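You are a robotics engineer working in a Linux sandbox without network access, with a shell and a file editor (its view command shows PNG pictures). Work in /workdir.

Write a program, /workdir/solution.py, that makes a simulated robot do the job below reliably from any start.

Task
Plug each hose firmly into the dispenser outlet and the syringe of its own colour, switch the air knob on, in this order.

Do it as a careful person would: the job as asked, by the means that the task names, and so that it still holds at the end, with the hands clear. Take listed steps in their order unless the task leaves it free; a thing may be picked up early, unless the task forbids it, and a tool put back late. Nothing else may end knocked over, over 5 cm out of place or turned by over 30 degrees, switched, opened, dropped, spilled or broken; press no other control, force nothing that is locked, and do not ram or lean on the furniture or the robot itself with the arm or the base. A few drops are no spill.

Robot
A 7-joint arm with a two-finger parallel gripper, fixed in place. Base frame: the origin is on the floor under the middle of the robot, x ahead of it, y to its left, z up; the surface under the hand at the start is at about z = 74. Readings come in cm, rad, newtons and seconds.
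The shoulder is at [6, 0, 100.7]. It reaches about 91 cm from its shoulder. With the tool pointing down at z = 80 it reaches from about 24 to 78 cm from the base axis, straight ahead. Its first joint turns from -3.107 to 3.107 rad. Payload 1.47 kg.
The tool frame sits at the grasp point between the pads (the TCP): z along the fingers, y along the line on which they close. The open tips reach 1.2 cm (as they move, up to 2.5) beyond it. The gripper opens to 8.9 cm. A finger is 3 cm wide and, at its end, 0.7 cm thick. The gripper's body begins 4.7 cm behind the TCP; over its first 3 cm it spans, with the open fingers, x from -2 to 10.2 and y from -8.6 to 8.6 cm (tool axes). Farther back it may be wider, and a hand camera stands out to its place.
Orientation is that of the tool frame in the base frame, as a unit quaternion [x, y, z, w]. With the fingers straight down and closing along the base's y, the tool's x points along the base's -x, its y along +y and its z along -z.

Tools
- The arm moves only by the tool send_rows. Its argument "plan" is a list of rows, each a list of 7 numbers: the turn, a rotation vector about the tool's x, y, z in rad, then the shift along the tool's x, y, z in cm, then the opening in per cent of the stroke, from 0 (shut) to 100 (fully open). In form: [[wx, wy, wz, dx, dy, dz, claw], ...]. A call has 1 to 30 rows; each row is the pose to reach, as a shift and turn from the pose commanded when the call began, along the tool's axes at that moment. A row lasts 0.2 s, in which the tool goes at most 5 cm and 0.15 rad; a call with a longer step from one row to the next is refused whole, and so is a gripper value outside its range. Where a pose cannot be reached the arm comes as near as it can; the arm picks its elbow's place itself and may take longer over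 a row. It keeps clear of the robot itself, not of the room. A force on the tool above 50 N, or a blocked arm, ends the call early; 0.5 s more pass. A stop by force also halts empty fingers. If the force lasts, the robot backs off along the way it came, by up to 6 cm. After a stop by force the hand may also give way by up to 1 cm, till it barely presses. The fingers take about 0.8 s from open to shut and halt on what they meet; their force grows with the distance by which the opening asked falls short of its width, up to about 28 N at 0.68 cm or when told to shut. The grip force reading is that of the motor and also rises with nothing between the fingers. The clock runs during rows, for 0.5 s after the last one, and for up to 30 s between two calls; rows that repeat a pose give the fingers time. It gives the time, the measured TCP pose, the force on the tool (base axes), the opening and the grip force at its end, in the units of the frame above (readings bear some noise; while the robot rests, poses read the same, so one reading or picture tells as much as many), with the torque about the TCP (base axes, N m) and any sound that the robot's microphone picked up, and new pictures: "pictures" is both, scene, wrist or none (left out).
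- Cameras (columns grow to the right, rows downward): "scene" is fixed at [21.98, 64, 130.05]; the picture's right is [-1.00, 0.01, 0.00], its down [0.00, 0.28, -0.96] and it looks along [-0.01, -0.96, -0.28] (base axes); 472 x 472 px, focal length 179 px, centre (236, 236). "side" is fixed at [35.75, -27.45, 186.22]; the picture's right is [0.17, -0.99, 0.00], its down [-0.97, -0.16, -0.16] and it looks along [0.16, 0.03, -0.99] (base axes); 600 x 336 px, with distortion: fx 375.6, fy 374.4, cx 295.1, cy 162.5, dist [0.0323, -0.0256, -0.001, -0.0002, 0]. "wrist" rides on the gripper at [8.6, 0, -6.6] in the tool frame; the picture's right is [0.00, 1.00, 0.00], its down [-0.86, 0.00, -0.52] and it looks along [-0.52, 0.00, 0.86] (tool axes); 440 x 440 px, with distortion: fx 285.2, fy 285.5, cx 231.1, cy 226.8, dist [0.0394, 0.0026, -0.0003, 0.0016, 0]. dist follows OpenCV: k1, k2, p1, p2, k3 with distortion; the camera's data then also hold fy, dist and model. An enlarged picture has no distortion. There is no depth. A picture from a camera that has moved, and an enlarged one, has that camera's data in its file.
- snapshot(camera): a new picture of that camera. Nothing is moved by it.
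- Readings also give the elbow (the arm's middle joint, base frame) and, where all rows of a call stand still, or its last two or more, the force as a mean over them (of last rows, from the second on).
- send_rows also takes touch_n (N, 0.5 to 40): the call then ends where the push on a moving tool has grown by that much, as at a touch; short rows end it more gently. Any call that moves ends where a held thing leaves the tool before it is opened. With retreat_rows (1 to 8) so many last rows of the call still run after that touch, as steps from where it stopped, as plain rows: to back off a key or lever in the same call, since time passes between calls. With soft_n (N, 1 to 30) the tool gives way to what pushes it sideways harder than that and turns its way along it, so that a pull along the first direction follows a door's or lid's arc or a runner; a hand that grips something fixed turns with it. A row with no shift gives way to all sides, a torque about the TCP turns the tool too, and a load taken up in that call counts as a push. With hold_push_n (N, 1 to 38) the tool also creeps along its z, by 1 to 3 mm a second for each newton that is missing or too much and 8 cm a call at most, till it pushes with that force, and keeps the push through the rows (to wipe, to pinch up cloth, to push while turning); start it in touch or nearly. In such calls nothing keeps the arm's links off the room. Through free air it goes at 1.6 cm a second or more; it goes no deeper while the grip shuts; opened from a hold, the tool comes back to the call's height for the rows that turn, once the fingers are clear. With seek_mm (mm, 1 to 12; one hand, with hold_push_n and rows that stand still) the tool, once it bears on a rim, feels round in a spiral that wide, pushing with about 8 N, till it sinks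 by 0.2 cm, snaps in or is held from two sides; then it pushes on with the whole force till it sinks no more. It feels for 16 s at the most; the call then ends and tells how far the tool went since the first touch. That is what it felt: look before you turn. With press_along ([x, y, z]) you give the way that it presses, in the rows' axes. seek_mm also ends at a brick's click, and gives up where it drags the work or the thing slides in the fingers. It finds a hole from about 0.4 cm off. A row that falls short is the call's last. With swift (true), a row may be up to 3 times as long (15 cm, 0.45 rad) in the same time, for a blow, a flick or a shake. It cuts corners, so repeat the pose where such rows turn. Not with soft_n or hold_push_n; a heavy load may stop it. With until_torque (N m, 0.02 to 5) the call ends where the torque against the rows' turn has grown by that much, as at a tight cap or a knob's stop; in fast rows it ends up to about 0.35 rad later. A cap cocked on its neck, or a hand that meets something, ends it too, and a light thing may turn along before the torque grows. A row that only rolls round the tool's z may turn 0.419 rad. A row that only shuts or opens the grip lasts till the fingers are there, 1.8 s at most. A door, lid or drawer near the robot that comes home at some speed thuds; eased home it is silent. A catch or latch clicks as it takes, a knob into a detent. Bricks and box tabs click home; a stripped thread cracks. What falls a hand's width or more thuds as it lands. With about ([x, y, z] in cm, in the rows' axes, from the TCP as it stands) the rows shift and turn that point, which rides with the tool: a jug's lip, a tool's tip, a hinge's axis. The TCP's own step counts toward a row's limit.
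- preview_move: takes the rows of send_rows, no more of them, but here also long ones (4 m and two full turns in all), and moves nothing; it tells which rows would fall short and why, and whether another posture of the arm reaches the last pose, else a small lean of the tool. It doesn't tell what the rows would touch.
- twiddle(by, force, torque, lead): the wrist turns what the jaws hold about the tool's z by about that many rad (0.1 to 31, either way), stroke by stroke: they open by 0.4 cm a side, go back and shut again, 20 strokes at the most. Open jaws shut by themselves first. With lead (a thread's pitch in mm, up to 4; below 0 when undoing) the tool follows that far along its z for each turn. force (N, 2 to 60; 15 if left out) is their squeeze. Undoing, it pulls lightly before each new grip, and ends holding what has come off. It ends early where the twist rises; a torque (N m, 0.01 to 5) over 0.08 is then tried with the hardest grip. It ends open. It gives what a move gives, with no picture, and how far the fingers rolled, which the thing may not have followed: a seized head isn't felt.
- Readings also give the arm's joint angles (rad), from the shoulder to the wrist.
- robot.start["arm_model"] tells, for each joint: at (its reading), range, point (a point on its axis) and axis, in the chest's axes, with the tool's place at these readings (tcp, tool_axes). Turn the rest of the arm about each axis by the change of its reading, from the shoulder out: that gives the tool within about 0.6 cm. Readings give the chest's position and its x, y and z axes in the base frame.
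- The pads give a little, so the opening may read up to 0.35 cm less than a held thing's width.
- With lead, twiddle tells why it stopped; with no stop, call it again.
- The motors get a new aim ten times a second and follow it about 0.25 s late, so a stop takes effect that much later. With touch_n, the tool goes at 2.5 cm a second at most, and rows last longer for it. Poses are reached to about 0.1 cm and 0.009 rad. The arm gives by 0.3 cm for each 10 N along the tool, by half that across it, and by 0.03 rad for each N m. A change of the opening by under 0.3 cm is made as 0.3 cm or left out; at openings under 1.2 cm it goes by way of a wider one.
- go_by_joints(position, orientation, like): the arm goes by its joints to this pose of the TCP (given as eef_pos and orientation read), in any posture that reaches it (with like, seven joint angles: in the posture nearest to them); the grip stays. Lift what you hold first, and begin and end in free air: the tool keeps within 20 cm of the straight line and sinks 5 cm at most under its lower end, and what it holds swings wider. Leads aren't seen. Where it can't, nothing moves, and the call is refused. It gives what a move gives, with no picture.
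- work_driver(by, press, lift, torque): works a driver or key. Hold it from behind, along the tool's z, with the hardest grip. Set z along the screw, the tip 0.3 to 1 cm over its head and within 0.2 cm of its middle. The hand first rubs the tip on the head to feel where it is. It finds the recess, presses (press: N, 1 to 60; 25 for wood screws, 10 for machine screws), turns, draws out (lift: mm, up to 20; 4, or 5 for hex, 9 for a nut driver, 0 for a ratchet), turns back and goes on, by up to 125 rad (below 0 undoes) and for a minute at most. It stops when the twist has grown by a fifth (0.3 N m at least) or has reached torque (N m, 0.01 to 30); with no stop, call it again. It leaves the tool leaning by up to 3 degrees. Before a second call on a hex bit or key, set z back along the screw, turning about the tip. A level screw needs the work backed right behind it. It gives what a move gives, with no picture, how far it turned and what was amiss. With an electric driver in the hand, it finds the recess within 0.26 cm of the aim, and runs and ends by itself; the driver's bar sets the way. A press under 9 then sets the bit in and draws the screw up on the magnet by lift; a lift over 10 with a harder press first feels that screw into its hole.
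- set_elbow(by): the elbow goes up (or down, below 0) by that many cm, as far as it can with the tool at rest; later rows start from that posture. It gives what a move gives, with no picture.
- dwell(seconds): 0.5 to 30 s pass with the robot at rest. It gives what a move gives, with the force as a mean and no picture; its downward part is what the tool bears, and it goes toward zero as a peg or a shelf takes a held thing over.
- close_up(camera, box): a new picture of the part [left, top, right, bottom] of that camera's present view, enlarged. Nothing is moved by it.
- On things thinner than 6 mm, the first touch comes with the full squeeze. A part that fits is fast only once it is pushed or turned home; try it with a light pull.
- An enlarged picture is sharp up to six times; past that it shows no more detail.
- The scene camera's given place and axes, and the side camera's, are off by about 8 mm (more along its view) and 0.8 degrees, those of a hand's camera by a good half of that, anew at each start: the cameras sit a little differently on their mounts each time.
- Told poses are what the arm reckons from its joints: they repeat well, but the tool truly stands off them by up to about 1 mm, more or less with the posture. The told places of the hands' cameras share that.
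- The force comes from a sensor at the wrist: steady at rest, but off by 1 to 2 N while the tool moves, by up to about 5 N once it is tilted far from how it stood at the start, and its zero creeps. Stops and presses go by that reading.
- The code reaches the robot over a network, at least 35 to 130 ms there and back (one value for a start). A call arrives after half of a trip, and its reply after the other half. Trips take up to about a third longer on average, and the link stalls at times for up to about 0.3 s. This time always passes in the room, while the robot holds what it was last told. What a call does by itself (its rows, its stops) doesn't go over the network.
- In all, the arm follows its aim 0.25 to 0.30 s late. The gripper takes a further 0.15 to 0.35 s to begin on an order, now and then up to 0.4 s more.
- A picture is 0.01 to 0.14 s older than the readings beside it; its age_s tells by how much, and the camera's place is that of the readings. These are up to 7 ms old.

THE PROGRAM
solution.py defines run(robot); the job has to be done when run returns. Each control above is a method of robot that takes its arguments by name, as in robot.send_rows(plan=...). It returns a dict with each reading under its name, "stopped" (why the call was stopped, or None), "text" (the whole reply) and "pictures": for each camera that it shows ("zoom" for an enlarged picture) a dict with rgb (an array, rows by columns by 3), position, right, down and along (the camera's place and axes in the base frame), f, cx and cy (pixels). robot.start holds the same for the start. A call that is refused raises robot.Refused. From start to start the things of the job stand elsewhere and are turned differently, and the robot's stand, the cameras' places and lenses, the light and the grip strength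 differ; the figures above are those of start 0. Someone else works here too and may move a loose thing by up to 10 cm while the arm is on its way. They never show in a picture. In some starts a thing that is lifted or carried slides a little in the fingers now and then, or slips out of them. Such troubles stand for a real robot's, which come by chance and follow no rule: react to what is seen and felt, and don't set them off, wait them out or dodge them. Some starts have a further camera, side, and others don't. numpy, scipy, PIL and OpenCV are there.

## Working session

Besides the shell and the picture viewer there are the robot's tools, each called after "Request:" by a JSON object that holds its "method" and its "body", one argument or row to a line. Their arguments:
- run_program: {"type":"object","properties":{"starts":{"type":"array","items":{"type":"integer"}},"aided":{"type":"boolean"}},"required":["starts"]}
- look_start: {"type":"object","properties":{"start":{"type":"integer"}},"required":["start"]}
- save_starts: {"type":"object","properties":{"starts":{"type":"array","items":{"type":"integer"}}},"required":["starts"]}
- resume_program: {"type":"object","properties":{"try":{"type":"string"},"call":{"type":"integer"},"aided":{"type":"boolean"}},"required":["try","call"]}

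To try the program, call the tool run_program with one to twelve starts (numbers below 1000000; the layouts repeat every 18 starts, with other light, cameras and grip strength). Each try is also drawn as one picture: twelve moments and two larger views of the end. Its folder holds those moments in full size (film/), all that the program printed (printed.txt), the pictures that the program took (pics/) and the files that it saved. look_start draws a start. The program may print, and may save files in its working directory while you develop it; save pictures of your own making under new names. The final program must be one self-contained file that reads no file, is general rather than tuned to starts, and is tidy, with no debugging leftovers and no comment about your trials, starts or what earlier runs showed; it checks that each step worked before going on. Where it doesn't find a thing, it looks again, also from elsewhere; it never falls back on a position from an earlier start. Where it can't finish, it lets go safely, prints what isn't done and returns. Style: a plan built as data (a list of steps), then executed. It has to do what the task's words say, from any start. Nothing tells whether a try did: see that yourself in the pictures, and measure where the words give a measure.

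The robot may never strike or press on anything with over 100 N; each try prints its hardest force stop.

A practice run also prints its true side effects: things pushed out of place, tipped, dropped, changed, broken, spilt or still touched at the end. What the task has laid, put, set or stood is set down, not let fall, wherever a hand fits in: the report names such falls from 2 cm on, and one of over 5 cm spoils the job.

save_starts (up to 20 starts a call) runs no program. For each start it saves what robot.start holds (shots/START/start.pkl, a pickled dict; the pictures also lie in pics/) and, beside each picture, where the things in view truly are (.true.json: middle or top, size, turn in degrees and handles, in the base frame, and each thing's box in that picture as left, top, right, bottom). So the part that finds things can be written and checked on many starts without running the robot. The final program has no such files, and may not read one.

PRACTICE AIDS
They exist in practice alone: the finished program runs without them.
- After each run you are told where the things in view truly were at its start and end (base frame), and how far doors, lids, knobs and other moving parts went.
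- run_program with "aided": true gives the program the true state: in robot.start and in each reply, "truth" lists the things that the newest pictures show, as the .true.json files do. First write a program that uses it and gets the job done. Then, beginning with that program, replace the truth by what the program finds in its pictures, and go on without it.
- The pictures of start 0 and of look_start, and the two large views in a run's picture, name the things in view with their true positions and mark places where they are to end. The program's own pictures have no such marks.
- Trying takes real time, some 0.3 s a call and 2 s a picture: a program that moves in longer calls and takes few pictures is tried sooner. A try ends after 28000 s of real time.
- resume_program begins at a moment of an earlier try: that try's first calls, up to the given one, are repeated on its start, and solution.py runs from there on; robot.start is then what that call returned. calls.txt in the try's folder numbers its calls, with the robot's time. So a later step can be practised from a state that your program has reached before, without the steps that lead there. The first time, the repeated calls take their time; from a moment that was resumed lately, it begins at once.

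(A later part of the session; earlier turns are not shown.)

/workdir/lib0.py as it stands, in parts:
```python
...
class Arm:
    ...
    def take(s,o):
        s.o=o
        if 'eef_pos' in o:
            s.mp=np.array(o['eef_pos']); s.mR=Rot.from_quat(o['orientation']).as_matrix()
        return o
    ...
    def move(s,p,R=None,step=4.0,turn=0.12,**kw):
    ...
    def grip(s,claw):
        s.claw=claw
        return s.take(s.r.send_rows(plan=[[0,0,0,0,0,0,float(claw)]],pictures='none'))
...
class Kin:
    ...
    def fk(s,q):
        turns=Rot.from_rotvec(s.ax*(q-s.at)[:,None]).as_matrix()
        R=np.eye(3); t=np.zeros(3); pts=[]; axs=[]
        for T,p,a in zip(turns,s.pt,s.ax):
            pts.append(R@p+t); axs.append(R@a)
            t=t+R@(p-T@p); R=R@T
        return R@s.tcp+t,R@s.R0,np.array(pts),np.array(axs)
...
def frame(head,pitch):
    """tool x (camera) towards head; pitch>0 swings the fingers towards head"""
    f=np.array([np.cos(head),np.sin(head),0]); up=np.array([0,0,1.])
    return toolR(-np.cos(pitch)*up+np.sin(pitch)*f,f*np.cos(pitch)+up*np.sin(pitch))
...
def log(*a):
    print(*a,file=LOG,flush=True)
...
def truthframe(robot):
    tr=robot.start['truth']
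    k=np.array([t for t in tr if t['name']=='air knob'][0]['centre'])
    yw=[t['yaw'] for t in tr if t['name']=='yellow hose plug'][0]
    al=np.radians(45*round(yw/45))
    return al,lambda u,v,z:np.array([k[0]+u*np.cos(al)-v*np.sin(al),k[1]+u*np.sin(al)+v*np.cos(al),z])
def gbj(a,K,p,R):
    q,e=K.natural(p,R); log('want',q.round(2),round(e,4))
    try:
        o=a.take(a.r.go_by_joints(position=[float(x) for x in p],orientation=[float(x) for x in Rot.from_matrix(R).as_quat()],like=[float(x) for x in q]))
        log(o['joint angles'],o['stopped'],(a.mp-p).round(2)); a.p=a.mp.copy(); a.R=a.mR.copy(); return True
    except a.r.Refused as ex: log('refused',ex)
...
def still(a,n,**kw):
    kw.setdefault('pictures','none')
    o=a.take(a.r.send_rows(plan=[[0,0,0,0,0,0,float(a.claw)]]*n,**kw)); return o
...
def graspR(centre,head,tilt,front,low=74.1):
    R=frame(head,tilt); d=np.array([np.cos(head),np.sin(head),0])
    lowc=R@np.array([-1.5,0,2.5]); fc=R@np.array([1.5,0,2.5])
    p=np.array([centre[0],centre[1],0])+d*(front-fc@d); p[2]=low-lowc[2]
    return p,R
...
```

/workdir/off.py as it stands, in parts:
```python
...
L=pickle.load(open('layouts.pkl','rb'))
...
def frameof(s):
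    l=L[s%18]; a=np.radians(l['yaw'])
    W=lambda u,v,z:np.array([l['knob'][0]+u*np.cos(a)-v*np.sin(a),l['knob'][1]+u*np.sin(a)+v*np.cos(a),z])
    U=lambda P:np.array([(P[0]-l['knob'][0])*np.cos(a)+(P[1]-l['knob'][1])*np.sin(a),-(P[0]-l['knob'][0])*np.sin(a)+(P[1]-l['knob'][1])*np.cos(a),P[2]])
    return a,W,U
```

```bash
cd /workdir; tail -n 60 solution.py; echo -----; cat off.py; echo ----; cat t6.py; echo ---; cat mont.py; ls runs; cat runs/007_start0/calls.txt | tail -n 30
```

```text
        o=a.take(a.r.go_by_joints(position=[float(x) for x in p],orientation=[float(x) for x in Rot.from_matrix(R).as_quat()],like=[float(x) for x in q]))
        log(o['joint angles'],o['stopped'],(a.mp-p).round(2)); a.p=a.mp.copy(); a.R=a.mR.copy(); return True
    except a.r.Refused as ex: log('refused',ex)
def zoom(robot,c,pts,margin):
    uv=np.array([proj(c,p) for p in pts]); m=(uv.min(0)+uv.max(0))/2; h=max((uv.max(0)-uv.min(0)).max()/2+margin,37)
    h=min(h,219); m=np.clip(m,h,440-h)
    return robot.close_up(camera='wrist',box=[int(m[0]-h),int(m[1]-h),int(m[0]-h)+int(2*h),int(m[1]-h)+int(2*h)])['pictures']['zoom']
def brief(o):
    t=[l for l in o['text'].split('\n') if not l.startswith(('chest','elbow','joint'))]
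    return ' | '.join(t).replace('gripper_width','w').replace('grasp_force','g').replace('wrist_force','F').replace('ft_torque','T').replace('eef_pos','p').replace('clock','t').replace('orientation','q')
def still(a,n,**kw):
    kw.setdefault('pictures','none')
    o=a.take(a.r.send_rows(plan=[[0,0,0,0,0,0,float(a.claw)]]*n,**kw)); return o
def settle(a,p,R,**kw):
    o=a.move(p,R,**kw)
    return o
def graspR(centre,head,tilt,front,low=74.1):
    R=frame(head,tilt); d=np.array([np.cos(head),np.sin(head),0])
    lowc=R@np.array([-1.5,0,2.5]); fc=R@np.array([1.5,0,2.5])
    p=np.array([centre[0],centre[1],0])+d*(front-fc@d); p[2]=low-lowc[2]
    return p,R
def ext(robot,P,h=37,cam='scene'):
    c=robot.start['pictures'][cam] if cam in robot.start['pictures'] else robot.snapshot(camera=cam)['pictures'][cam]
    u,v=proj(c,P); robot.close_up(camera=cam,box=[int(u-h),int(v-h),int(u+h),int(v+h)])
STIFF=np.array([1030,1030,690,690,690,550,550.])
def push(a,K,tip,n,Rt,forces,zero):
    """tip: pin tip in tool frame"""
    p0=None
    for F in forces:
        o=a.o; q=np.array(o['joint angles']); P,Q,pts,axs=K.fk(q)
        J=np.vstack([np.cross(axs,P-pts).T/100,axs.T]); C=(J/STIFF)@J.T
        f=np.array(o.get('mean force',o['wrist_force']))-zero; df=-F*n-f; r=a.mR@tip
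        d=-C@np.r_[df,np.cross(r/100,df)]
        dth=0.7*Rot.from_matrix(Rt@a.mR.T).as_rotvec()
        p=a.p+100*d[:3]-np.cross(dth,r); R=Rot.from_rotvec(d[3:]+dth).as_matrix()@a.R
        rows=a.rows(p,R); rows=rows+[rows[-1]]*2
        o=a.take(a.r.send_rows(plan=[[float(x) for x in r] for r in rows],pictures='none')); a.p,a.R=p,R
        yield F,np.array(o.get('mean force',o['wrist_force']))-zero,a.mp+a.mR@tip
        if o['stopped']: log(o['text']); a.p=a.mp.copy(); a.R=a.mR.copy(); return
def plugin(a,K,hole,n,R,ch,dp,maxF=30):
    tip=ch+2.25*dp
    pre=hole-0.4*n-R@tip
    a.move(pre-1.5*n,R,step=2,turn=0.08); a.move(pre,R,step=0.5,pictures='wrist'); a.r.close_up(camera='wrist',box=[170,200,290,320]); ext(a.r,hole)
    a.move(a.p+pre-a.mp); zero=np.array(still(a,3)['mean force']); log('pre',(a.mp-pre).round(2),zero)
    a.move(a.p+0.5*n,step=0.3)
    for F,f,t in push(a,K,tip,n,R,[2,4,6]+list(range(9,maxF+1,3))+[10,0],zero):
        log(F,f.round(1),(t-hole).round(2),np.degrees(Rot.from_matrix(R@a.mR.T).as_rotvec()).round(1),a.o['ft_torque'],a.o['gripper_width'],[l for l in a.o['text'].split('\n') if 'click' in l or 'sound' in l or 'hear' in l])
    a.r.close_up(camera='wrist',box=[170,200,290,320]); ext(a.r,hole)
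    a.grip(35); a.move(a.p-a.R[:,2]*6,step=1,pictures='wrist')
def run(robot):
    a=Arm(robot); a.claw=0; r=np.radians; R2=frame(0,r(12)); a.p=np.array([63.8,-13.44,81.03]); a.R=R2
    b=np.array([62.7,-13.5,80.62]); rec=[]
    seq=[(0,0,0),(.5,0,0),(.5,0,.3),(.5,0,.6),(.5,0,.3),(.5,0,0),(.5,0,-.3),(.5,0,0),(.5,.3,0),(.5,.6,0),(.5,0,0),(.5,-.3,0),(.5,-.6,0),(.5,0,0),(1,0,.3),(1,0,.6),(1.5,0,.6),(1.5,0,.9),(1,0,.6),(.5,0,.3),(0,0,0)]
    for d in seq:
        a.move(b+d,R2); o=still(a,3); rec.append((a.p.copy(),a.R.copy(),{k:v for k,v in o.items() if k!='pictures'})); log(d,(a.mp-b).round(2),o['mean force'],o['ft_torque'],np.degrees(Rot.from_matrix(a.mR@R2.T).as_rotvec()).round(1))
    for w in ((0,.03,0),(0,-.03,0),(0,0,.03),(0,0,-.03),(0,0,0)):
        a.move(b+[.5,0,.2],Rot.from_rotvec(w).as_matrix()@R2); o=still(a,3); rec.append((a.p.copy(),a.R.copy(),{k:v for k,v in o.items() if k!='pictures'})); log(w,(a.mp-b).round(2),o['mean force'],o['ft_torque'],np.degrees(Rot.from_matrix(a.mR@R2.T).as_rotvec()).round(1))
    pickle.dump(rec,open('rec.pkl','wb'))
    a.move(b,R2); a.grip(35); a.move(a.p+[-2,0,16]); R=frame(r(120),-0.2); a.move(lookpose([65.0,-13.44,78.53],24,R),R)
    robot.close_up(camera='wrist',box=[180,180,280,280])
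-----
import json,glob,os
exec(open('lib0.py').read().replace("if __name__!='lib0' else None","if False else None"))
exec(open('vis0.py').read())
np.set_printoptions(precision=2,suppress=True,linewidth=200)
L=pickle.load(open('layouts.pkl','rb'))
def pic(f):
    c=json.load(open(f[:-4]+'.json')); c['rgb']=cv2.imread(f)[:,:,::-1]; return c
def frameof(s):
    l=L[s%18]; a=np.radians(l['yaw'])
    W=lambda u,v,z:np.array([l['knob'][0]+u*np.cos(a)-v*np.sin(a),l['knob'][1]+u*np.sin(a)+v*np.cos(a),z])
    U=lambda P:np.array([(P[0]-l['knob'][0])*np.cos(a)+(P[1]-l['knob'][1])*np.sin(a),-(P[0]-l['knob'][0])*np.sin(a)+(P[1]-l['knob'][1])*np.cos(a),P[2]])
    return a,W,U
----
exec(open('off.py').read())
for s in (0,6,8,10):
    a,W,U=frameof(s); fs=sorted(glob.glob(f'runs/004_start{s}/pics/*.png'))
    ov=pic([f for f in fs if 'wrist' in f][1]); med=np.median(ov['rgb'][:280].reshape(-1,3),0); gain=med.mean()/med
    P0=np.array([W(-4.6,v,78.5) for v in (3.6,-2.4,-8.4)]+[W(-4.6,v,88.5) for v in (-20.8,-27.4,-34)]); cols=['red','yellow','green','green','red','yellow']
    obs=[];Vs=[]
    for f in fs:
        if 'zoom' not in f and 'wrist' not in f: continue
        v=View(pic(f),gain); v.z='zoom' in f; Vs.append(v)
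        for i in range(6):
            uv=v.project(P0[i]); hs=[h for h in holes(v,cols[i]) if np.linalg.norm(h[0]-uv)<1.2*v.scale(P0[i])]
            d=unit(v.pos-P0[i]); n=np.array([0,0,1]) if i>2 else unit(W(-1,0,0)-W(0,0,0))
            if hs and d@n>0.35:
                h=max(hs,key=lambda h:h[1]); obs.append((v,i,h[0]))
    def res(x,full=True):
        for v in Vs: v.remount(x[:6])
        P=x[10:].reshape(-1,3)
        return np.r_[np.concatenate([(v.project(P[i])+(x[6:8] if v.z else x[8:10])-uv)/np.hypot(0.015*v.scale(P[i]),0.15) for v,i,uv in obs]),x[:3]/0.4,x[3:6]/0.007,x[6:10]/1]
    r=least_squares(res,np.r_[np.zeros(10),P0.ravel()]); cov=np.linalg.inv(r.jac.T@r.jac)
    print(s,len(obs),'mount',r.x[:3],np.degrees(r.x[3:6]),r.x[6:10],'sd',np.sqrt(np.diag(cov))[:3],np.degrees(np.sqrt(np.diag(cov))[3:6]),'rms',np.sqrt(np.mean(r.fun[:-6]**2)))
    print(np.array([U(p) for p in r.x[10:].reshape(-1,3)]).T)
---
import sys,cv2,numpy as np
def mont(files,out,cols=3,size=440):
    ims=[]
    for f in files:
        im=cv2.imread(f); h,w=im.shape[:2]; k=size/max(h,w)
        im=cv2.resize(im,(round(w*k),round(h*k)),interpolation=cv2.INTER_AREA if k<1 else cv2.INTER_CUBIC)
        c=np.zeros((size,size,3),np.uint8); c[:im.shape[0],:im.shape[1]]=im
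        cv2.putText(c,f.split('/')[-1][:-4],(3,14),0,0.45,(255,0,255),1); ims.append(c)
    while len(ims)%cols: ims.append(np.zeros_like(ims[0]))
    cv2.imwrite(out,np.vstack([np.hstack(ims[i:i+cols]) for i in range(0,len(ims),cols)]))
if __name__=='__main__':
    mont(sys.argv[4:],sys.argv[1],int(sys.argv[2]),int(sys.argv[3]))
002_start0
003_start0
003_start1
003_start15
003_start17
003_start2
003_start7
004_start0
004_start10
004_start6
004_start8
005_start0
006_start0
007_start0
008_start0
24 37.7 s send_rows
25 38.9 s send_rows
26 39.8 s send_rows
27 41.0 s send_rows
28 41.9 s send_rows
29 43.1 s send_rows
30 45.0 s send_rows
31 46.2 s send_rows
32 47.4 s send_rows
33 48.9 s send_rows
34 49.9 s send_rows
35 51.0 s send_rows
36 52.0 s send_rows
37 53.1 s send_rows
38 55.5 s send_rows
39 56.6 s send_rows
40 57.8 s send_rows
41 59.7 s send_rows
42 60.7 s send_rows
43 61.9 s send_rows
44 62.8 s send_rows
45 64.0 s send_rows
46 66.7 s send_rows
47 67.9 s send_rows
48 69.0 s send_rows
49 71.4 s send_rows
50 72.3 s send_rows
51 73.5 s send_rows
52 74.4 s send_rows
53 75.6 s send_rows
```

Request:
{"method": "resume_program", "body": {
  "try": "007_start0",
  "call": 48
}}

```text
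start 0: the program ran to its end; ended at 133 s after 57 calls; force stops 0; side effects: none; picture: runs/009_start0/film.png
truly, at the start (base frame, cm): yellow hose middle [44.5, -17.7, 74.3]; yellow hose plug middle [45.4, 6.5, 74.7], turned -2.0 degrees; yellow hose plug middle [43.7, -41.9, 74.7], turned 178.0 degrees; green hose middle [57.1, -34.7, 74.3]; green hose plug middle [53.9, -10.6, 74.7], turned 8.0 degrees; green hose plug middle [60.4, -58.6, 74.7], turned -172.0 degrees; red hose middle [51.7, -13.8, 74.3]; red hose plug middle [50.0, 10.3, 74.7], turned 4.0 degrees; red hose plug middle [53.3, -38.0, 74.7], turned -176.0 degrees; air knob middle [69.6, -11.1, 84.2], turned to 0.0 degrees (shut 0.0, open 90.0); green bangle middle [47.0, 20.4, 74.4], turned 143.0 degrees; wide blue bangle middle [55.7, 20.4, 74.7], turned 124.0 degrees
truly, at the end (base frame, cm): yellow hose middle [46.1, -21.5, 75.1]; yellow hose plug middle [63.7, -13.5, 78.4], turned -87.0 degrees; yellow hose plug middle [43.6, -41.8, 74.7], turned -165.0 degrees; green hose middle [57.1, -34.7, 74.3]; green hose plug middle [53.9, -10.6, 74.7], turned 8.0 degrees; green hose plug middle [60.4, -58.6, 74.7], turned -172.0 degrees; red hose middle [51.7, -13.8, 74.3]; red hose plug middle [50.0, 10.3, 74.7], turned 4.0 degrees; red hose plug middle [53.3, -38.0, 74.7], turned -176.0 degrees; air knob middle [69.6, -11.1, 84.2], turned to 0.0 degrees (shut 0.0, open 90.0); wide pink bangle middle [64.4, 20.4, 75.0], turned 107.0 degrees; wide blue bangle middle [55.7, 20.4, 74.7], turned 124.0 degrees; white bangle middle [73.1, 20.4, 74.4], turned 128.0 degrees; green bangle middle [47.0, 20.4, 74.4], turned 143.0 degrees; red bangle middle [64.4, 29.2,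 74.4], turned 144.0 degrees; white bangle middle [55.7, 29.2, 74.4], turned 113.0 degrees
truly, parts that move: air knob turns from 0 (shut) to 90 (open) degrees: 0 at the start, 0 to 0 on the way, 0 at the end
```

```bash
cd /workdir; cat runs/009_start0/log.txt; ls runs/009_start0 runs/009_start0/pics | tail -n 20
```

```text
(0, 0, 0) [-0.01  0.02 -0.02] [-0.21, -2.43, -3.01] [-0.07, 0.06, -0.03] [-0.3  0.3 -0. ]
(0.5, 0, 0) [0.02 0.01 0.  ] [-10.96, -1.13, 2.11] [0.01, 0.2, 0.0] [-0.1  0.9 -0.1]
(0.5, 0, 0.3) [0.02 0.02 0.01] [-8.96, -1.53, -1.26] [-0.01, 0.22, -0.02] [-0.1  1.  -0.1]
(0.5, 0, 0.6) [0.03 0.02 0.03] [-6.11, -2.13, -5.87] [-0.01, 0.25, -0.04] [-0.1  1.2 -0.1]
(0.5, 0, 0.3) [0.03 0.02 0.02] [-8.94, -1.56, -1.47] [-0.01, 0.21, -0.03] [-0.1  1.  -0.1]
(0.5, 0, 0) [0.02 0.02 0.02] [-12.09, -0.87, 3.46] [0.02, 0.23, -0.01] [-0.1  0.7 -0.1]
(0.5, 0, -0.3) [0.02 0.02 0.01] [-14.24, -0.37, 6.72] [0.01, 0.2, -0.01] [-0.1  0.6 -0.1]
(0.5, 0, 0) [0.02 0.02 0.01] [-12.11, -0.87, 3.52] [0.01, 0.2, -0.01] [-0.1  0.7 -0.1]
(0.5, 0.3, 0) [0.02 0.04 0.01] [-11.32, -3.59, 2.78] [-0.03, 0.21, -0.04] [-0.3  0.7 -0.4]
(0.5, 0.6, 0) [0.02 0.04 0.02] [-10.75, -5.38, 2.33] [-0.11, 0.21, -0.1] [-0.4  0.7 -0.6]
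(0.5, 0, 0) [0.03 0.   0.02] [-12.31, -0.81, 3.61] [0.0, 0.2, -0.04] [-0.1  0.7 -0.1]
(0.5, -0.3, 0) [ 0.04 -0.01  0.  ] [-13.32, 1.95, 4.31] [0.09, 0.13, 0.03] [0.1 0.7 0.2]
(0.5, -0.6, 0) [ 0.05 -0.04  0.  ] [-14.16, 5.42, 5.1] [0.15, 0.14, 0.09] [0.3 0.9 0.5]
(0.5, 0, 0) [0.05 0.   0.  ] [-12.63, -0.75, 3.72] [0.0, 0.11, 0.03] [-0.1  0.7 -0. ]
(1, 0, 0.3) [0.08 0.   0.03] [-20.75, 0.34, 4.35] [0.0, 0.28, 0.02] [ 0.   1.6 -0.1]
(1, 0, 0.6) [0.08 0.   0.01] [-17.7, -0.44, -0.72] [-0.03, 0.32, 0.0] [ 0.   1.8 -0.1]
(1.5, 0, 0.6) [ 0.29 -0.01  0.07] [-24.67, 0.79, 1.98] [0.0, 0.44, -0.03] [ 0.1  2.2 -0.3]
(1.5, 0, 0.9) [ 0.3  -0.01  0.08] [-21.68, 0.01, -2.91] [-0.02, 0.5, -0.03] [ 0.1  2.4 -0.3]
(1, 0, 0.6) [0.28 0.   0.08] [-13.31, -1.31, -2.72] [0.0, 0.35, -0.01] [ 0.   1.8 -0.1]
(0.5, 0, 0.3) [0.24 0.   0.07] [-4.76, -2.55, -2.84] [-0.01, 0.19, -0.02] [-0.2  0.9 -0.1]
(0, 0, 0) [0.18 0.01 0.02] [3.12, -2.35, -3.22] [0.02, 0.03, -0.02] [-0.4  0.1  0.1]
(0, 0.03, 0) [0.27 0.01 0.13] [-5.36, -0.56, -0.52] [0.02, 0.05, 0.0] [-0.3  2.2 -0.1]
(0, -0.03, 0) [0.18 0.   0.02] [-7.71, -1.46, -0.45] [-0.03, 0.22, 0.0] [-0.1 -0.5 -0.1]
(0, 0, 0.03) [ 0.23 -0.09  0.07] [-5.5, -1.4, -1.53] [-0.05, 0.13, -0.1] [-0.   0.6  1.4]
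(0, 0, -0.03) [0.23 0.08 0.07] [-5.85, -1.05, -1.42] [-0.04, 0.1, -0.02] [ 0.1  0.7 -1.6]
(0, 0, 0) [0.23 0.01 0.06] [-5.86, -1.44, -1.18] [-0.02, 0.06, -0.02] [ 0.   0.9 -0.2]
runs/009_start0:
calls.txt
film
film.png
log.txt
pics
printed.txt
rec.pkl
solution.py

runs/009_start0/pics:
131_zoom.json
131_zoom.png
```

```bash
cd /workdir; cat > t9.py <<'E'
exec(open('off.py').read())
print(L[0].keys())
for s in range(18):
    a,W,U=frameof(s); out=[]
    t=[]
    for f in glob.glob(f'shots/{s}/pics/*.true.json'):
        j=json.load(open(f)); t+= j if isinstance(j,list) else j['things']
    seen=set()
    for x in t:
        if 'plug' in x['name']:
            c=U(x['centre']); k=(x['name'][0],round(c[0],1),round(c[1],1),round(c[2],1),round((x['yaw']-np.degrees(a)+180)%360-180))
            seen.add(k)
    print(s,'sh',U([6,0,0])[:2].round(0),' '.join(f"{k[0]}({k[1]},{k[2]}{'' if k[3]<74.85 else ',z%.1f'%k[3]};{k[4]})" for k in sorted(seen,key=lambda k:(k[0],-k[2]))))
E
python t9.py; ls runs/003_start1/pics
```

```text
dict_keys(['knob', 'yaw', 'plugs', 'model', 'eef'])
0 sh [-64.  11.] g(-15.7,0.5;8) g(-9.2,-47.5;-172) r(-19.6,21.4;4) r(-16.3,-26.9;-176) y(-24.2,17.6;-2) y(-25.9,-30.8;178)
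1 sh [-60. -13.] g(-20.7,9.3;-2) g(-22.0,-39.1;178) r(-6.2,6.6;5) r(-2.3,-41.6;-175) y(-16.7,16.5;-1) y(-17.9,-31.9;179)
2 sh [-60.  -3.] g(-8.4,4.0;-14) g(-19.0,-42.9;164) r(-22.5,14.7;11) r(-12.4,-30.8;-162) y(-27.6,12.1;5) y(-23.8,-36.1;-175)
3 sh [-64.  11.] g(-15.1,16.1;-10) g(-23.2,-31.6;165) r(-11.9,5.5;-3) r(-14.3,-42.9;177) y(-28.1,2.2;6) y(-22.8,-45.9;-174)
4 sh [-60.   2.] g(-17.6,-1.2;4) g(-8.7,-48.6;-171) r(-12.7,2.8;-2) r(-15.4,-44.8;177) y(-24.7,15.1;9) y(-17.4,-32.8;-171)
5 sh [-60.   7.] g(-17.9,-2.1;4) g(-8.8,-49.8;-169) r(-8.5,18.8;-12) r(-17.6,-27.9;173) y(-22.1,1.5;7) y(-16.4,-46.7;-173)
6 sh [-65.   2.] g(-21.1,8.1;2) g(-18.3,-39.5;-170) r(-12.6,1.0;9) r(-4.9,-46.9;-171) y(-24.0,-2.8;4) y(-17.5,-50.4;-173)
7 sh [-65.   5.] g(-9.1,-0.6;5) g(-4.5,-48.8;-175) r(-7.3,6.9;10) r(1.2,-40.8;-169) y(-23.4,11.0;-1) y(-23.9,-37.4;179)
8 sh [-60.   7.] g(-22.3,10.4;-1) g(-22.7,-38.0;179) r(-12.4,19.0;-4) r(-15.8,-29.3;176) y(-10.5,1.8;-12) y(-20.9,-45.5;168)
9 sh [-65.   2.] g(-20.3,10.5;-2) g(-22.8,-37.5;174) r(-4.7,11.3;-13) r(-15.8,-35.8;167) y(-23.1,21.2;-5) y(-24.5,-27.1;-180)
10 sh [-49.  -9.] g(-26.0,16.4;2) g(-20.6,-31.6;-174) r(-20.7,15.0;6) r(-15.4,-33.1;-174) y(-26.5,1.9;-9) y(-24.7,-46.5;-178)
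11 sh [-55.  -3.] g(-9.9,7.2;-10) g(-18.2,-40.5;170) r(-14.0,10.7;4) r(-11.3,-37.6;-178) y(-27.1,17.3;3) y(-24.5,-31.1;-177)
12 sh [-60. -13.] g(-17.1,17.3;5) g(-13.3,-31.1;-178) r(-5.5,9.5;-8) r(-12.0,-38.7;171) y(-24.2,10.6;1) y(-23.4,-37.8;-179)
13 sh [-60.  -3.] g(-12.1,18.6;-10) g(-20.9,-28.7;166) r(-13.9,6.9;-8) r(-21.1,-41.0;171) y(-25.4,-0.6;14) y(-13.4,-47.3;-170)
14 sh [-55.   2.] g(-25.0,22.2;6) g(-19.4,-25.5;-176) r(-11.0,5.6;-13) r(-21.8,-41.6;167) y(-24.3,14.6;4) y(-24.0,-33.7;-180)
15 sh [-55.  -8.] g(-5.7,6.4;-10) g(-18.7,-39.0;171) r(-13.0,0.4;3) r(-7.9,-47.0;-176) y(-26.2,9.1;0) y(-26.0,-39.2;-180)
16 sh [-60.   7.] g(-16.1,1.5;-3) g(-19.0,-47.0;177) r(-18.0,19.0;3) r(-15.7,-29.3;-177) y(-23.5,6.9;-3) y(-26.4,-41.4;177)
17 sh [-60.  -8.] g(-8.4,7.4;3) g(-5.9,-40.9;-177) r(-13.2,12.9;4) r(-10.1,-35.4;-176) y(-20.8,20.6;-7) y(-26.5,-27.5;173)
000_scene.json
000_scene.png
000_side.json
000_side.png
000_wrist.json
000_wrist.png
002_wrist.json
002_wrist.png
003_wrist.json
003_wrist.png
005_wrist.json
005_wrist.png
006_wrist.json
006_wrist.png
```

```bash
cd /workdir; python mont.py v/a.png 2 660 runs/003_start1/pics/003_wrist.png runs/003_start7/pics/003_wrist.png runs/003_start15/pics/003_wrist.png runs/003_start17/pics/003_wrist.png; ls runs/003_start7/pics runs/003_start15/pics; ls runs/005_start0/pics runs/008_start0/pics
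```

```text
runs/003_start15/pics:
000_scene.json
000_scene.png
000_side.json
000_side.png
000_wrist.json
000_wrist.png
002_wrist.json
002_wrist.png
003_wrist.json
003_wrist.png
005_wrist.json
005_wrist.png
006_wrist.json
006_wrist.png

runs/003_start7/pics:
000_scene.json
000_scene.png
000_side.json
000_side.png
000_wrist.json
000_wrist.png
002_wrist.json
002_wrist.png
003_wrist.json
003_wrist.png
004_wrist.json
004_wrist.png
006_wrist.json
006_wrist.png
runs/005_start0/pics:
000_scene.json
000_scene.png
000_side.json
000_side.png
000_wrist.json
000_wrist.png
009_wrist.json
009_wrist.png
013_zoom.json
013_zoom.png
014_wrist.json
014_wrist.png
015_zoom.json
015_zoom.png
016_scene.json
016_scene.png
016_wrist.json
016_wrist.png
017_wrist.json
017_wrist.png
018_zoom.json
018_zoom.png
019_zoom.json
019_zoom.png
046_zoom.json
046_zoom.png
047_zoom.json
047_zoom.png
050_scene.json
050_scene.png
050_wrist.json
050_wrist.png
051_wrist.json
051_wrist.png
052_zoom.json
052_zoom.png

runs/008_start0/pics:
000_scene.json
000_scene.png
000_side.json
000_side.png
000_wrist.json
000_wrist.png
009_zoom.json
009_zoom.png
013_wrist.json
013_wrist.png
014_zoom.json
014_zoom.png
015_zoom.json
015_zoom.png
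035_zoom.json
035_zoom.png
036_zoom.json
036_zoom.png
038_wrist.json
038_wrist.png
043_zoom.json
043_zoom.png
047_wrist.json
047_wrist.png
055_zoom.json
055_zoom.png
058_scene.json
058_scene.png
058_wrist.json
058_wrist.png
060_wrist.json
060_wrist.png
061_zoom.json
061_zoom.png
062_zoom.json
062_zoom.png
074_zoom.json
074_zoom.png
075_zoom.json
075_zoom.png
077_wrist.json
077_wrist.png
078_scene.json
078_scene.png
078_wrist.json
078_wrist.png
079_zoom.json
079_zoom.png
```

View /workdir/v/a.png

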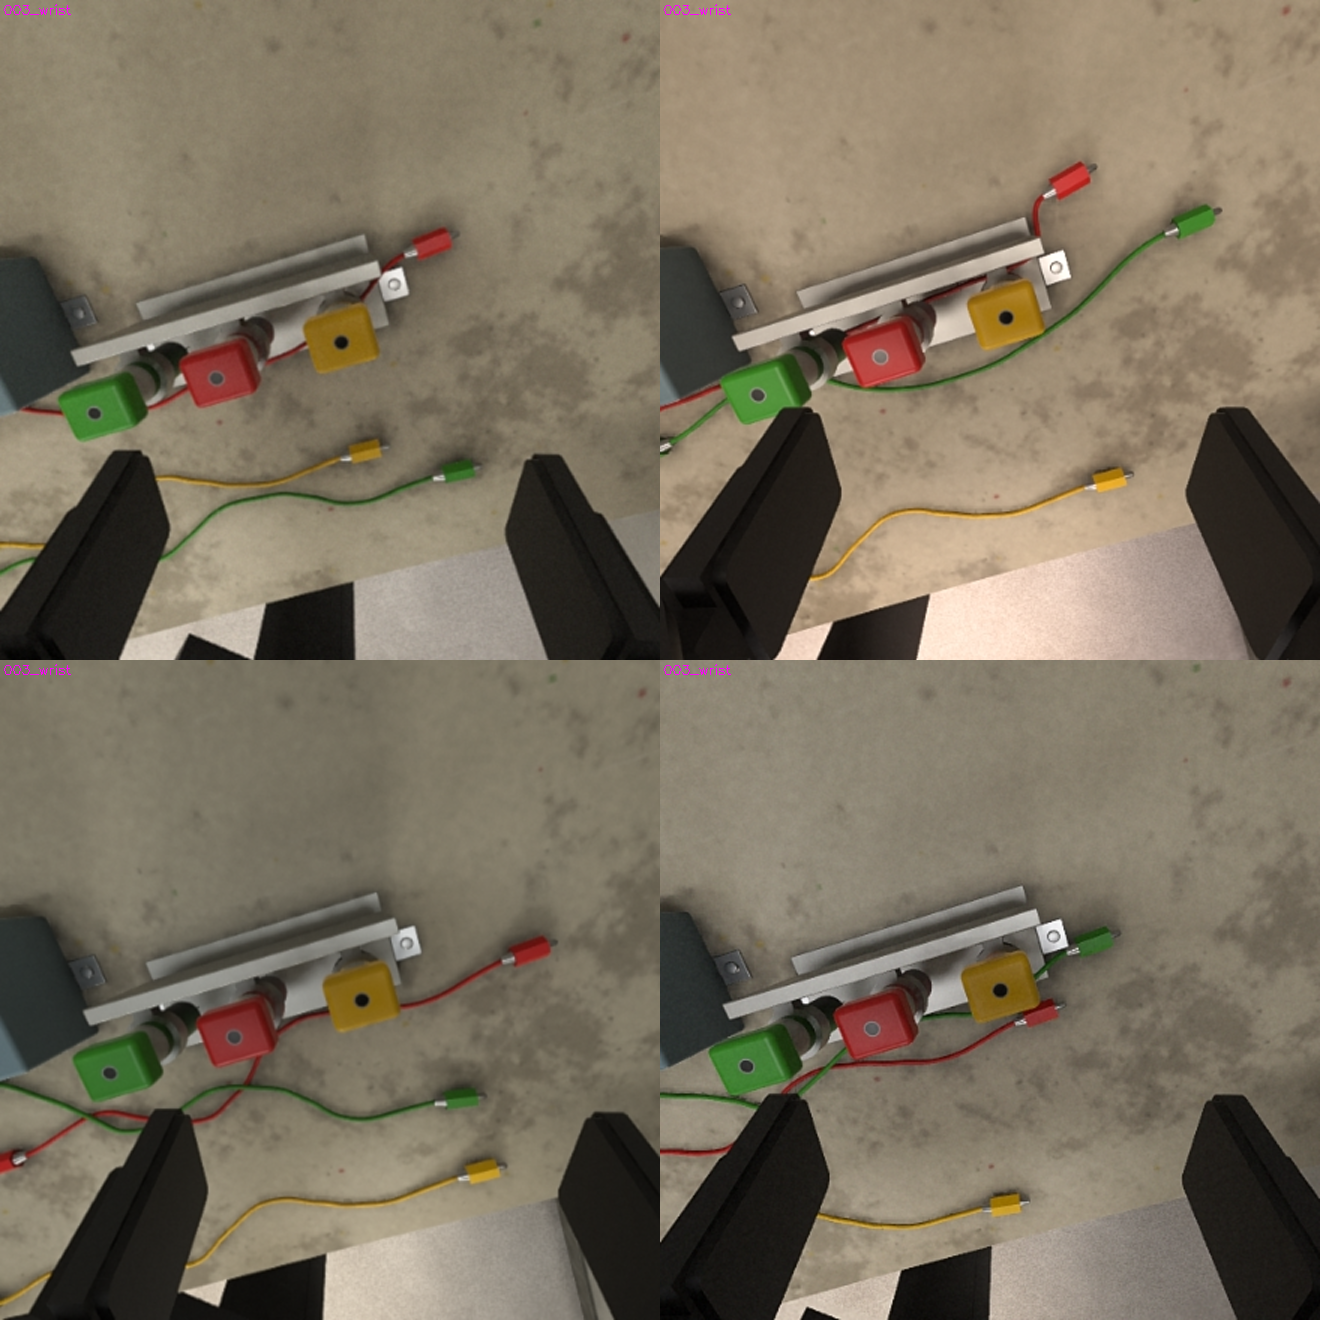

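```bash
cd /workdir; python mont.py v/a.png 3 440 runs/003_start1/pics/002_wrist.png runs/003_start7/pics/002_wrist.png runs/003_start15/pics/002_wrist.png runs/003_start1/pics/005_wrist.png runs/008_start0/pics/014_zoom.png runs/008_start0/pics/061_zoom.png runs/008_start0/pics/009_zoom.png runs/009_start0/pics/131_zoom.png runs/008_start0/pics/060_wrist.png
```

```text
(no output)
```

View /workdir/v/a.png

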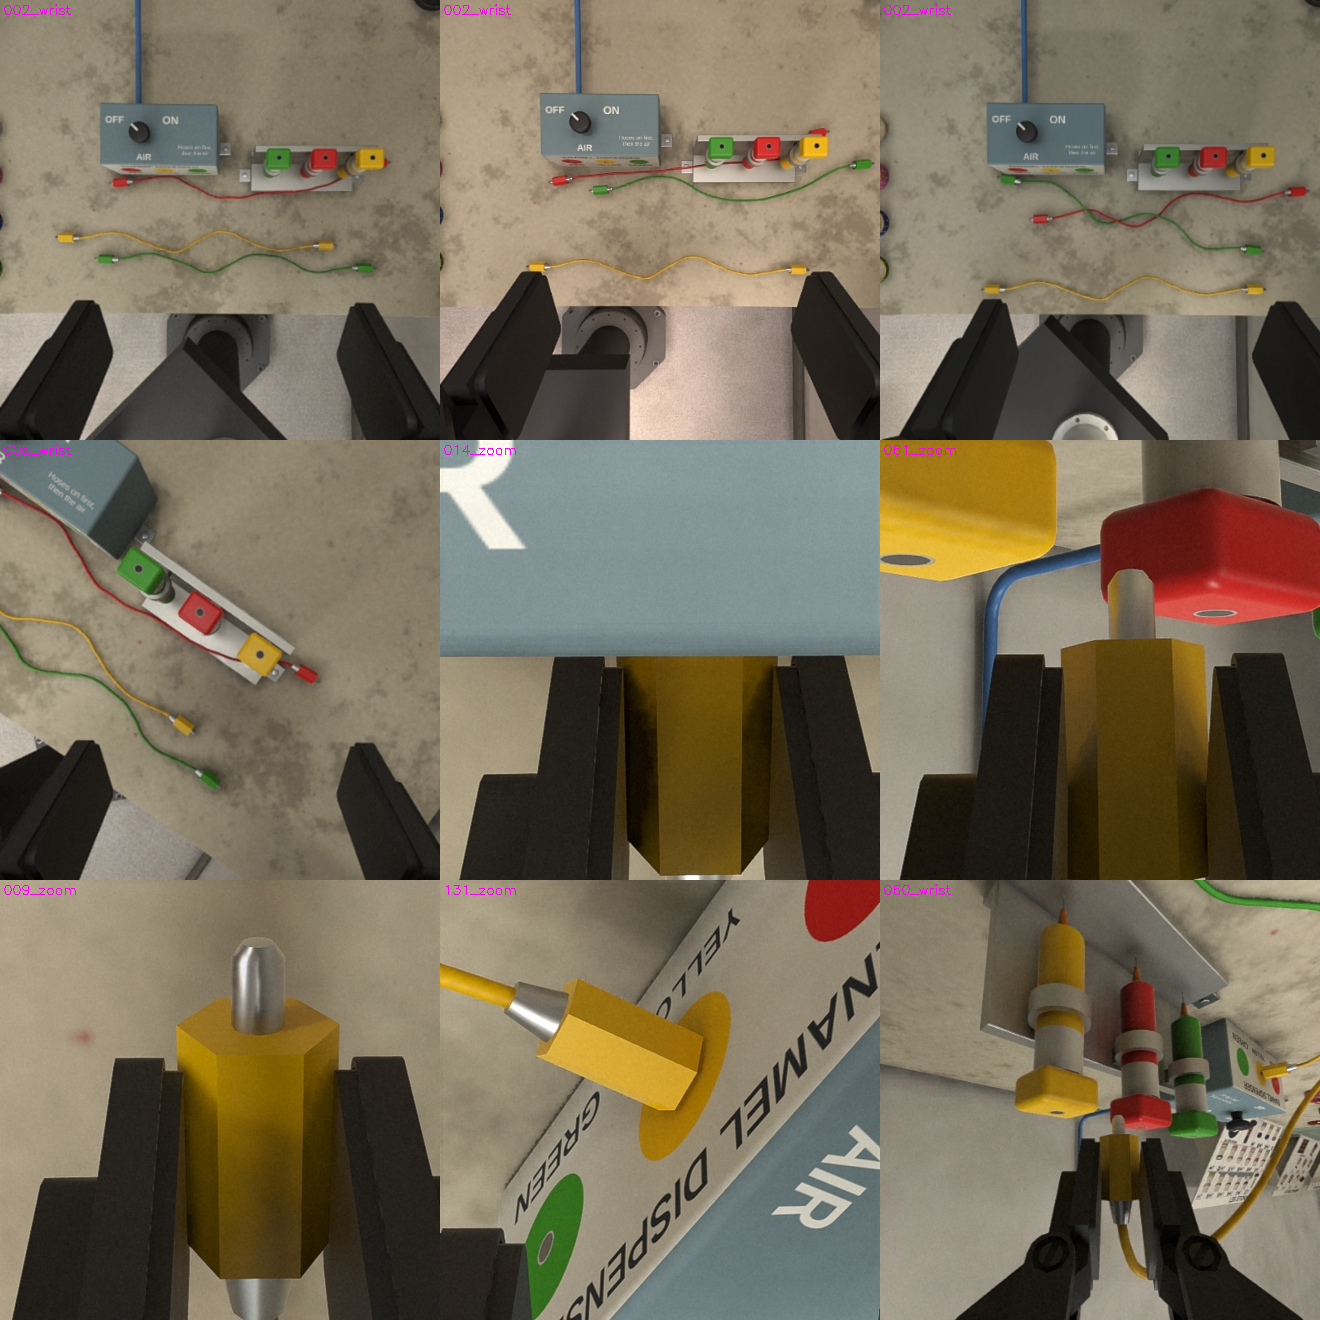

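```bash
cd /workdir; cat > t10.py <<'E'
exec(open('off.py').read())
rec=pickle.load(open('runs/009_start0/rec.pkl','rb')); st=pickle.load(open('shots/0/start.pkl','rb')); K=Kin(st)
print(K.lim.T)
D=[];Wr=[];Js=[];Rs=[]
for p,R,o in rec:
    mR=Rot.from_quat(o['orientation']).as_matrix()
    D.append(np.r_[(np.array(o['eef_pos'])-p)/100,Rot.from_matrix(mR@R.T).as_rotvec()]); Wr.append(np.r_[o['mean force'],o['ft_torque']])
    P,Q,pts,axs=K.fk(np.array(o['joint angles'])); Js.append(np.vstack([np.cross(axs,P-pts).T/100,axs.T])); Rs.append(mR)
D=np.array(D);Wr=np.array(Wr)
print(rec[0][2]['joint angles'])
for i in (0,1,3,6,9,12,16): print(i,rec[i][2]['joint angles'])
def C(x,J,R):
    c=(J*(x[:7]/1000))@J.T
    c[:3,:3]+=R@np.diag([.00015*x[7],.00015*x[7],.0003*x[8]])@R.T; c[3:,3:]+=np.eye(3)*0.03*x[9]
    return c
def res(x):
    return np.r_[np.concatenate([(C(x,J,R)@(w-x[10:16])-d)*np.r_[[100/.03]*3,[1/.003]*3] for J,R,w,d in zip(Js,Rs,Wr,D)]),(x[:7]-1.3)/2]
r=least_squares(res,np.r_[np.ones(10),np.zeros(6)]); print(r.x,np.sqrt(np.mean(r.fun**2)))
print(C(r.x,Js[0],Rs[0])[:3,:3]*1000); print(np.degrees(C(r.x,Js[0],Rs[0])[3:,:3])*10)
E
python t10.py
```

```text
[[-3.05 -2.02 -3.05 -0.05 -3.05 -1.66 -3.05]
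 [ 3.05  2.06  3.05  3.16  3.05  3.11  3.05]]
[0.009, 0.487, -0.262, 1.962, 0.321, 0.527, -0.475]
0 [0.009, 0.487, -0.262, 1.962, 0.321, 0.527, -0.475]
1 [0.009, 0.492, -0.264, 1.95, 0.318, 0.545, -0.469]
3 [0.01, 0.492, -0.267, 1.944, 0.312, 0.553, -0.464]
6 [0.007, 0.49, -0.262, 1.951, 0.319, 0.541, -0.471]
9 [0.017, 0.49, -0.269, 1.955, 0.311, 0.536, -0.454]
12 [-0.005, 0.492, -0.251, 1.944, 0.323, 0.552, -0.487]
16 [0.009, 0.508, -0.267, 1.913, 0.302, 0.59, -0.45]
[ 1.29  1.1   1.09  1.05  0.96  2.28  1.48  1.16  0.89  0.81 -0.71 -2.35 -2.09  0.16 -0.14  0.02] 0.9006989733450428
[[ 0.55  0.1   0.33]
 [ 0.1   1.01 -0.09]
 [ 0.33 -0.09  0.82]]
[[-0.13  0.26 -0.14]
 [-0.62  0.15 -0.73]
 [ 0.16  0.73 -0.02]]
```

```bash
cd /workdir; cat >> lib0.py <<'E'
GIVE=np.array([1.2,1.1,1.1,1.1,1.1,1.9,1.9])*1e-3
def compliance(a,K):
    P,Q,pts,axs=K.fk(np.array(a.o['joint angles']))
    J=np.vstack([np.cross(axs,P-pts).T/100,axs.T]); C=(J*GIVE)@J.T
    C[:3,:3]+=Q@np.diag([.00016,.00016,.00028])@Q.T; C[3:,3:]+=np.eye(3)*0.026
    return C
def goto(a,p,R,n=2):
    rows=a.rows(p,R,step=0.6); rows=rows+[rows[-1]]*n
    o=a.take(a.r.send_rows(plan=[[float(x) for x in r] for r in rows],pictures='none')); a.p,a.R=p,R
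    if o['stopped']: log(o['text']); a.p=a.mp.copy(); a.R=a.mR.copy()
    return o
def load(a,K,tip,want,Rt,zero,extra=0):
    f=np.array(a.o['mean force'])-zero; df=-want-f; r=a.mR@tip
    d=-compliance(a,K)@np.r_[df,np.cross(r/100,df)]
    dth=0.6*Rot.from_matrix(Rt@a.mR.T).as_rotvec()
    o=goto(a,a.p+100*d[:3]-np.cross(dth,r)+extra,Rot.from_rotvec(d[3:]+dth).as_matrix()@a.R)
    return np.array(o['mean force'])-zero,a.mp+a.mR@tip
def seq(a,K,tip,hole,n,R,zero,forces,stop,B):
    for F in forces:
        f,t=load(a,K,tip,F*n,R,zero); d=(t-hole)@n
        log(' ',F,(B.T@f).round(1),(B.T@(t-hole)).round(2),np.degrees(B.T@Rot.from_matrix(a.mR@R.T).as_rotvec()).round(1),a.o['gripper_width'],[l for l in a.o['text'].split('\n') if 'click' in l or 'sound' in l or 'hear' in l] or '')
        if stop(d): break
def plugs_of(robot,colour,W):
    ps=[t for t in robot.start['truth'] if t['name']==colour+' hose plug']; v=W(0,1,0)-W(0,0,0)
    return sorted(ps,key=lambda t:-np.array(t['centre'])@v)
def pickup(a,K,t,tilt,front):
    c=np.array(t['centre']); head=np.radians(t['yaw']+90); p,R=graspR(c,head,np.radians(tilt),front)
    a.claw=40; a.move(np.r_[a.p[:2],max(a.p[2],98)]); gbj(a,K,p+[0,0,20],R); a.move(p+[0,0,3],R); a.move(p,R,step=1); a.move(a.p+p-a.mp); o=a.grip(0); log('width',o['gripper_width'],o['grasp_force'])
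    ch=a.mR.T@(c-a.mp); ch[1]=0; dp=a.mR.T@np.array([np.cos(head),np.sin(head),0])
    a.move(a.p+[0,0,6],step=1.5); return ch,dp
E
cat > e1.py <<'E'
def run(robot):
    a=Arm(robot); K=Kin(robot.start); al,W=truthframe(robot); B=Rot.from_rotvec([0,0,al]).as_matrix(); n=B[:,0]
    for colour,v in (('yellow',-2.37),):
        ch,dp=pickup(a,K,plugs_of(robot,colour,W)[0],12,0.9); tip=ch+2.25*dp
        hole=W(-4.56,v,78.53); R=frame(al,np.radians(12)); pre=hole-0.4*n-R@tip
        a.move(pre-8*n+[0,0,2],R); a.move(pre,R,step=1.5); a.move(a.p+pre-a.mp); zero=np.array(still(a,3)['mean force'])
        goto(a,a.p+0.45*n,a.R); log(colour,'push')
        seq(a,K,tip,hole,n,R,zero,[3,6,9,12,15,18,20,22,24,26,28,30,32,34,36,38,40,42],lambda d:d>1.05,B); log('pull')
        seq(a,K,tip,hole,n,R,zero,[10,0,-3,-6,-9,-12,-15,-18,-21,-24,-27,-30],lambda d:d<0.3,B)
        a.r.close_up(camera='wrist',box=[170,200,290,320])
E
cat lib0.py e1.py > solution.py
```

```text
(no output)
```

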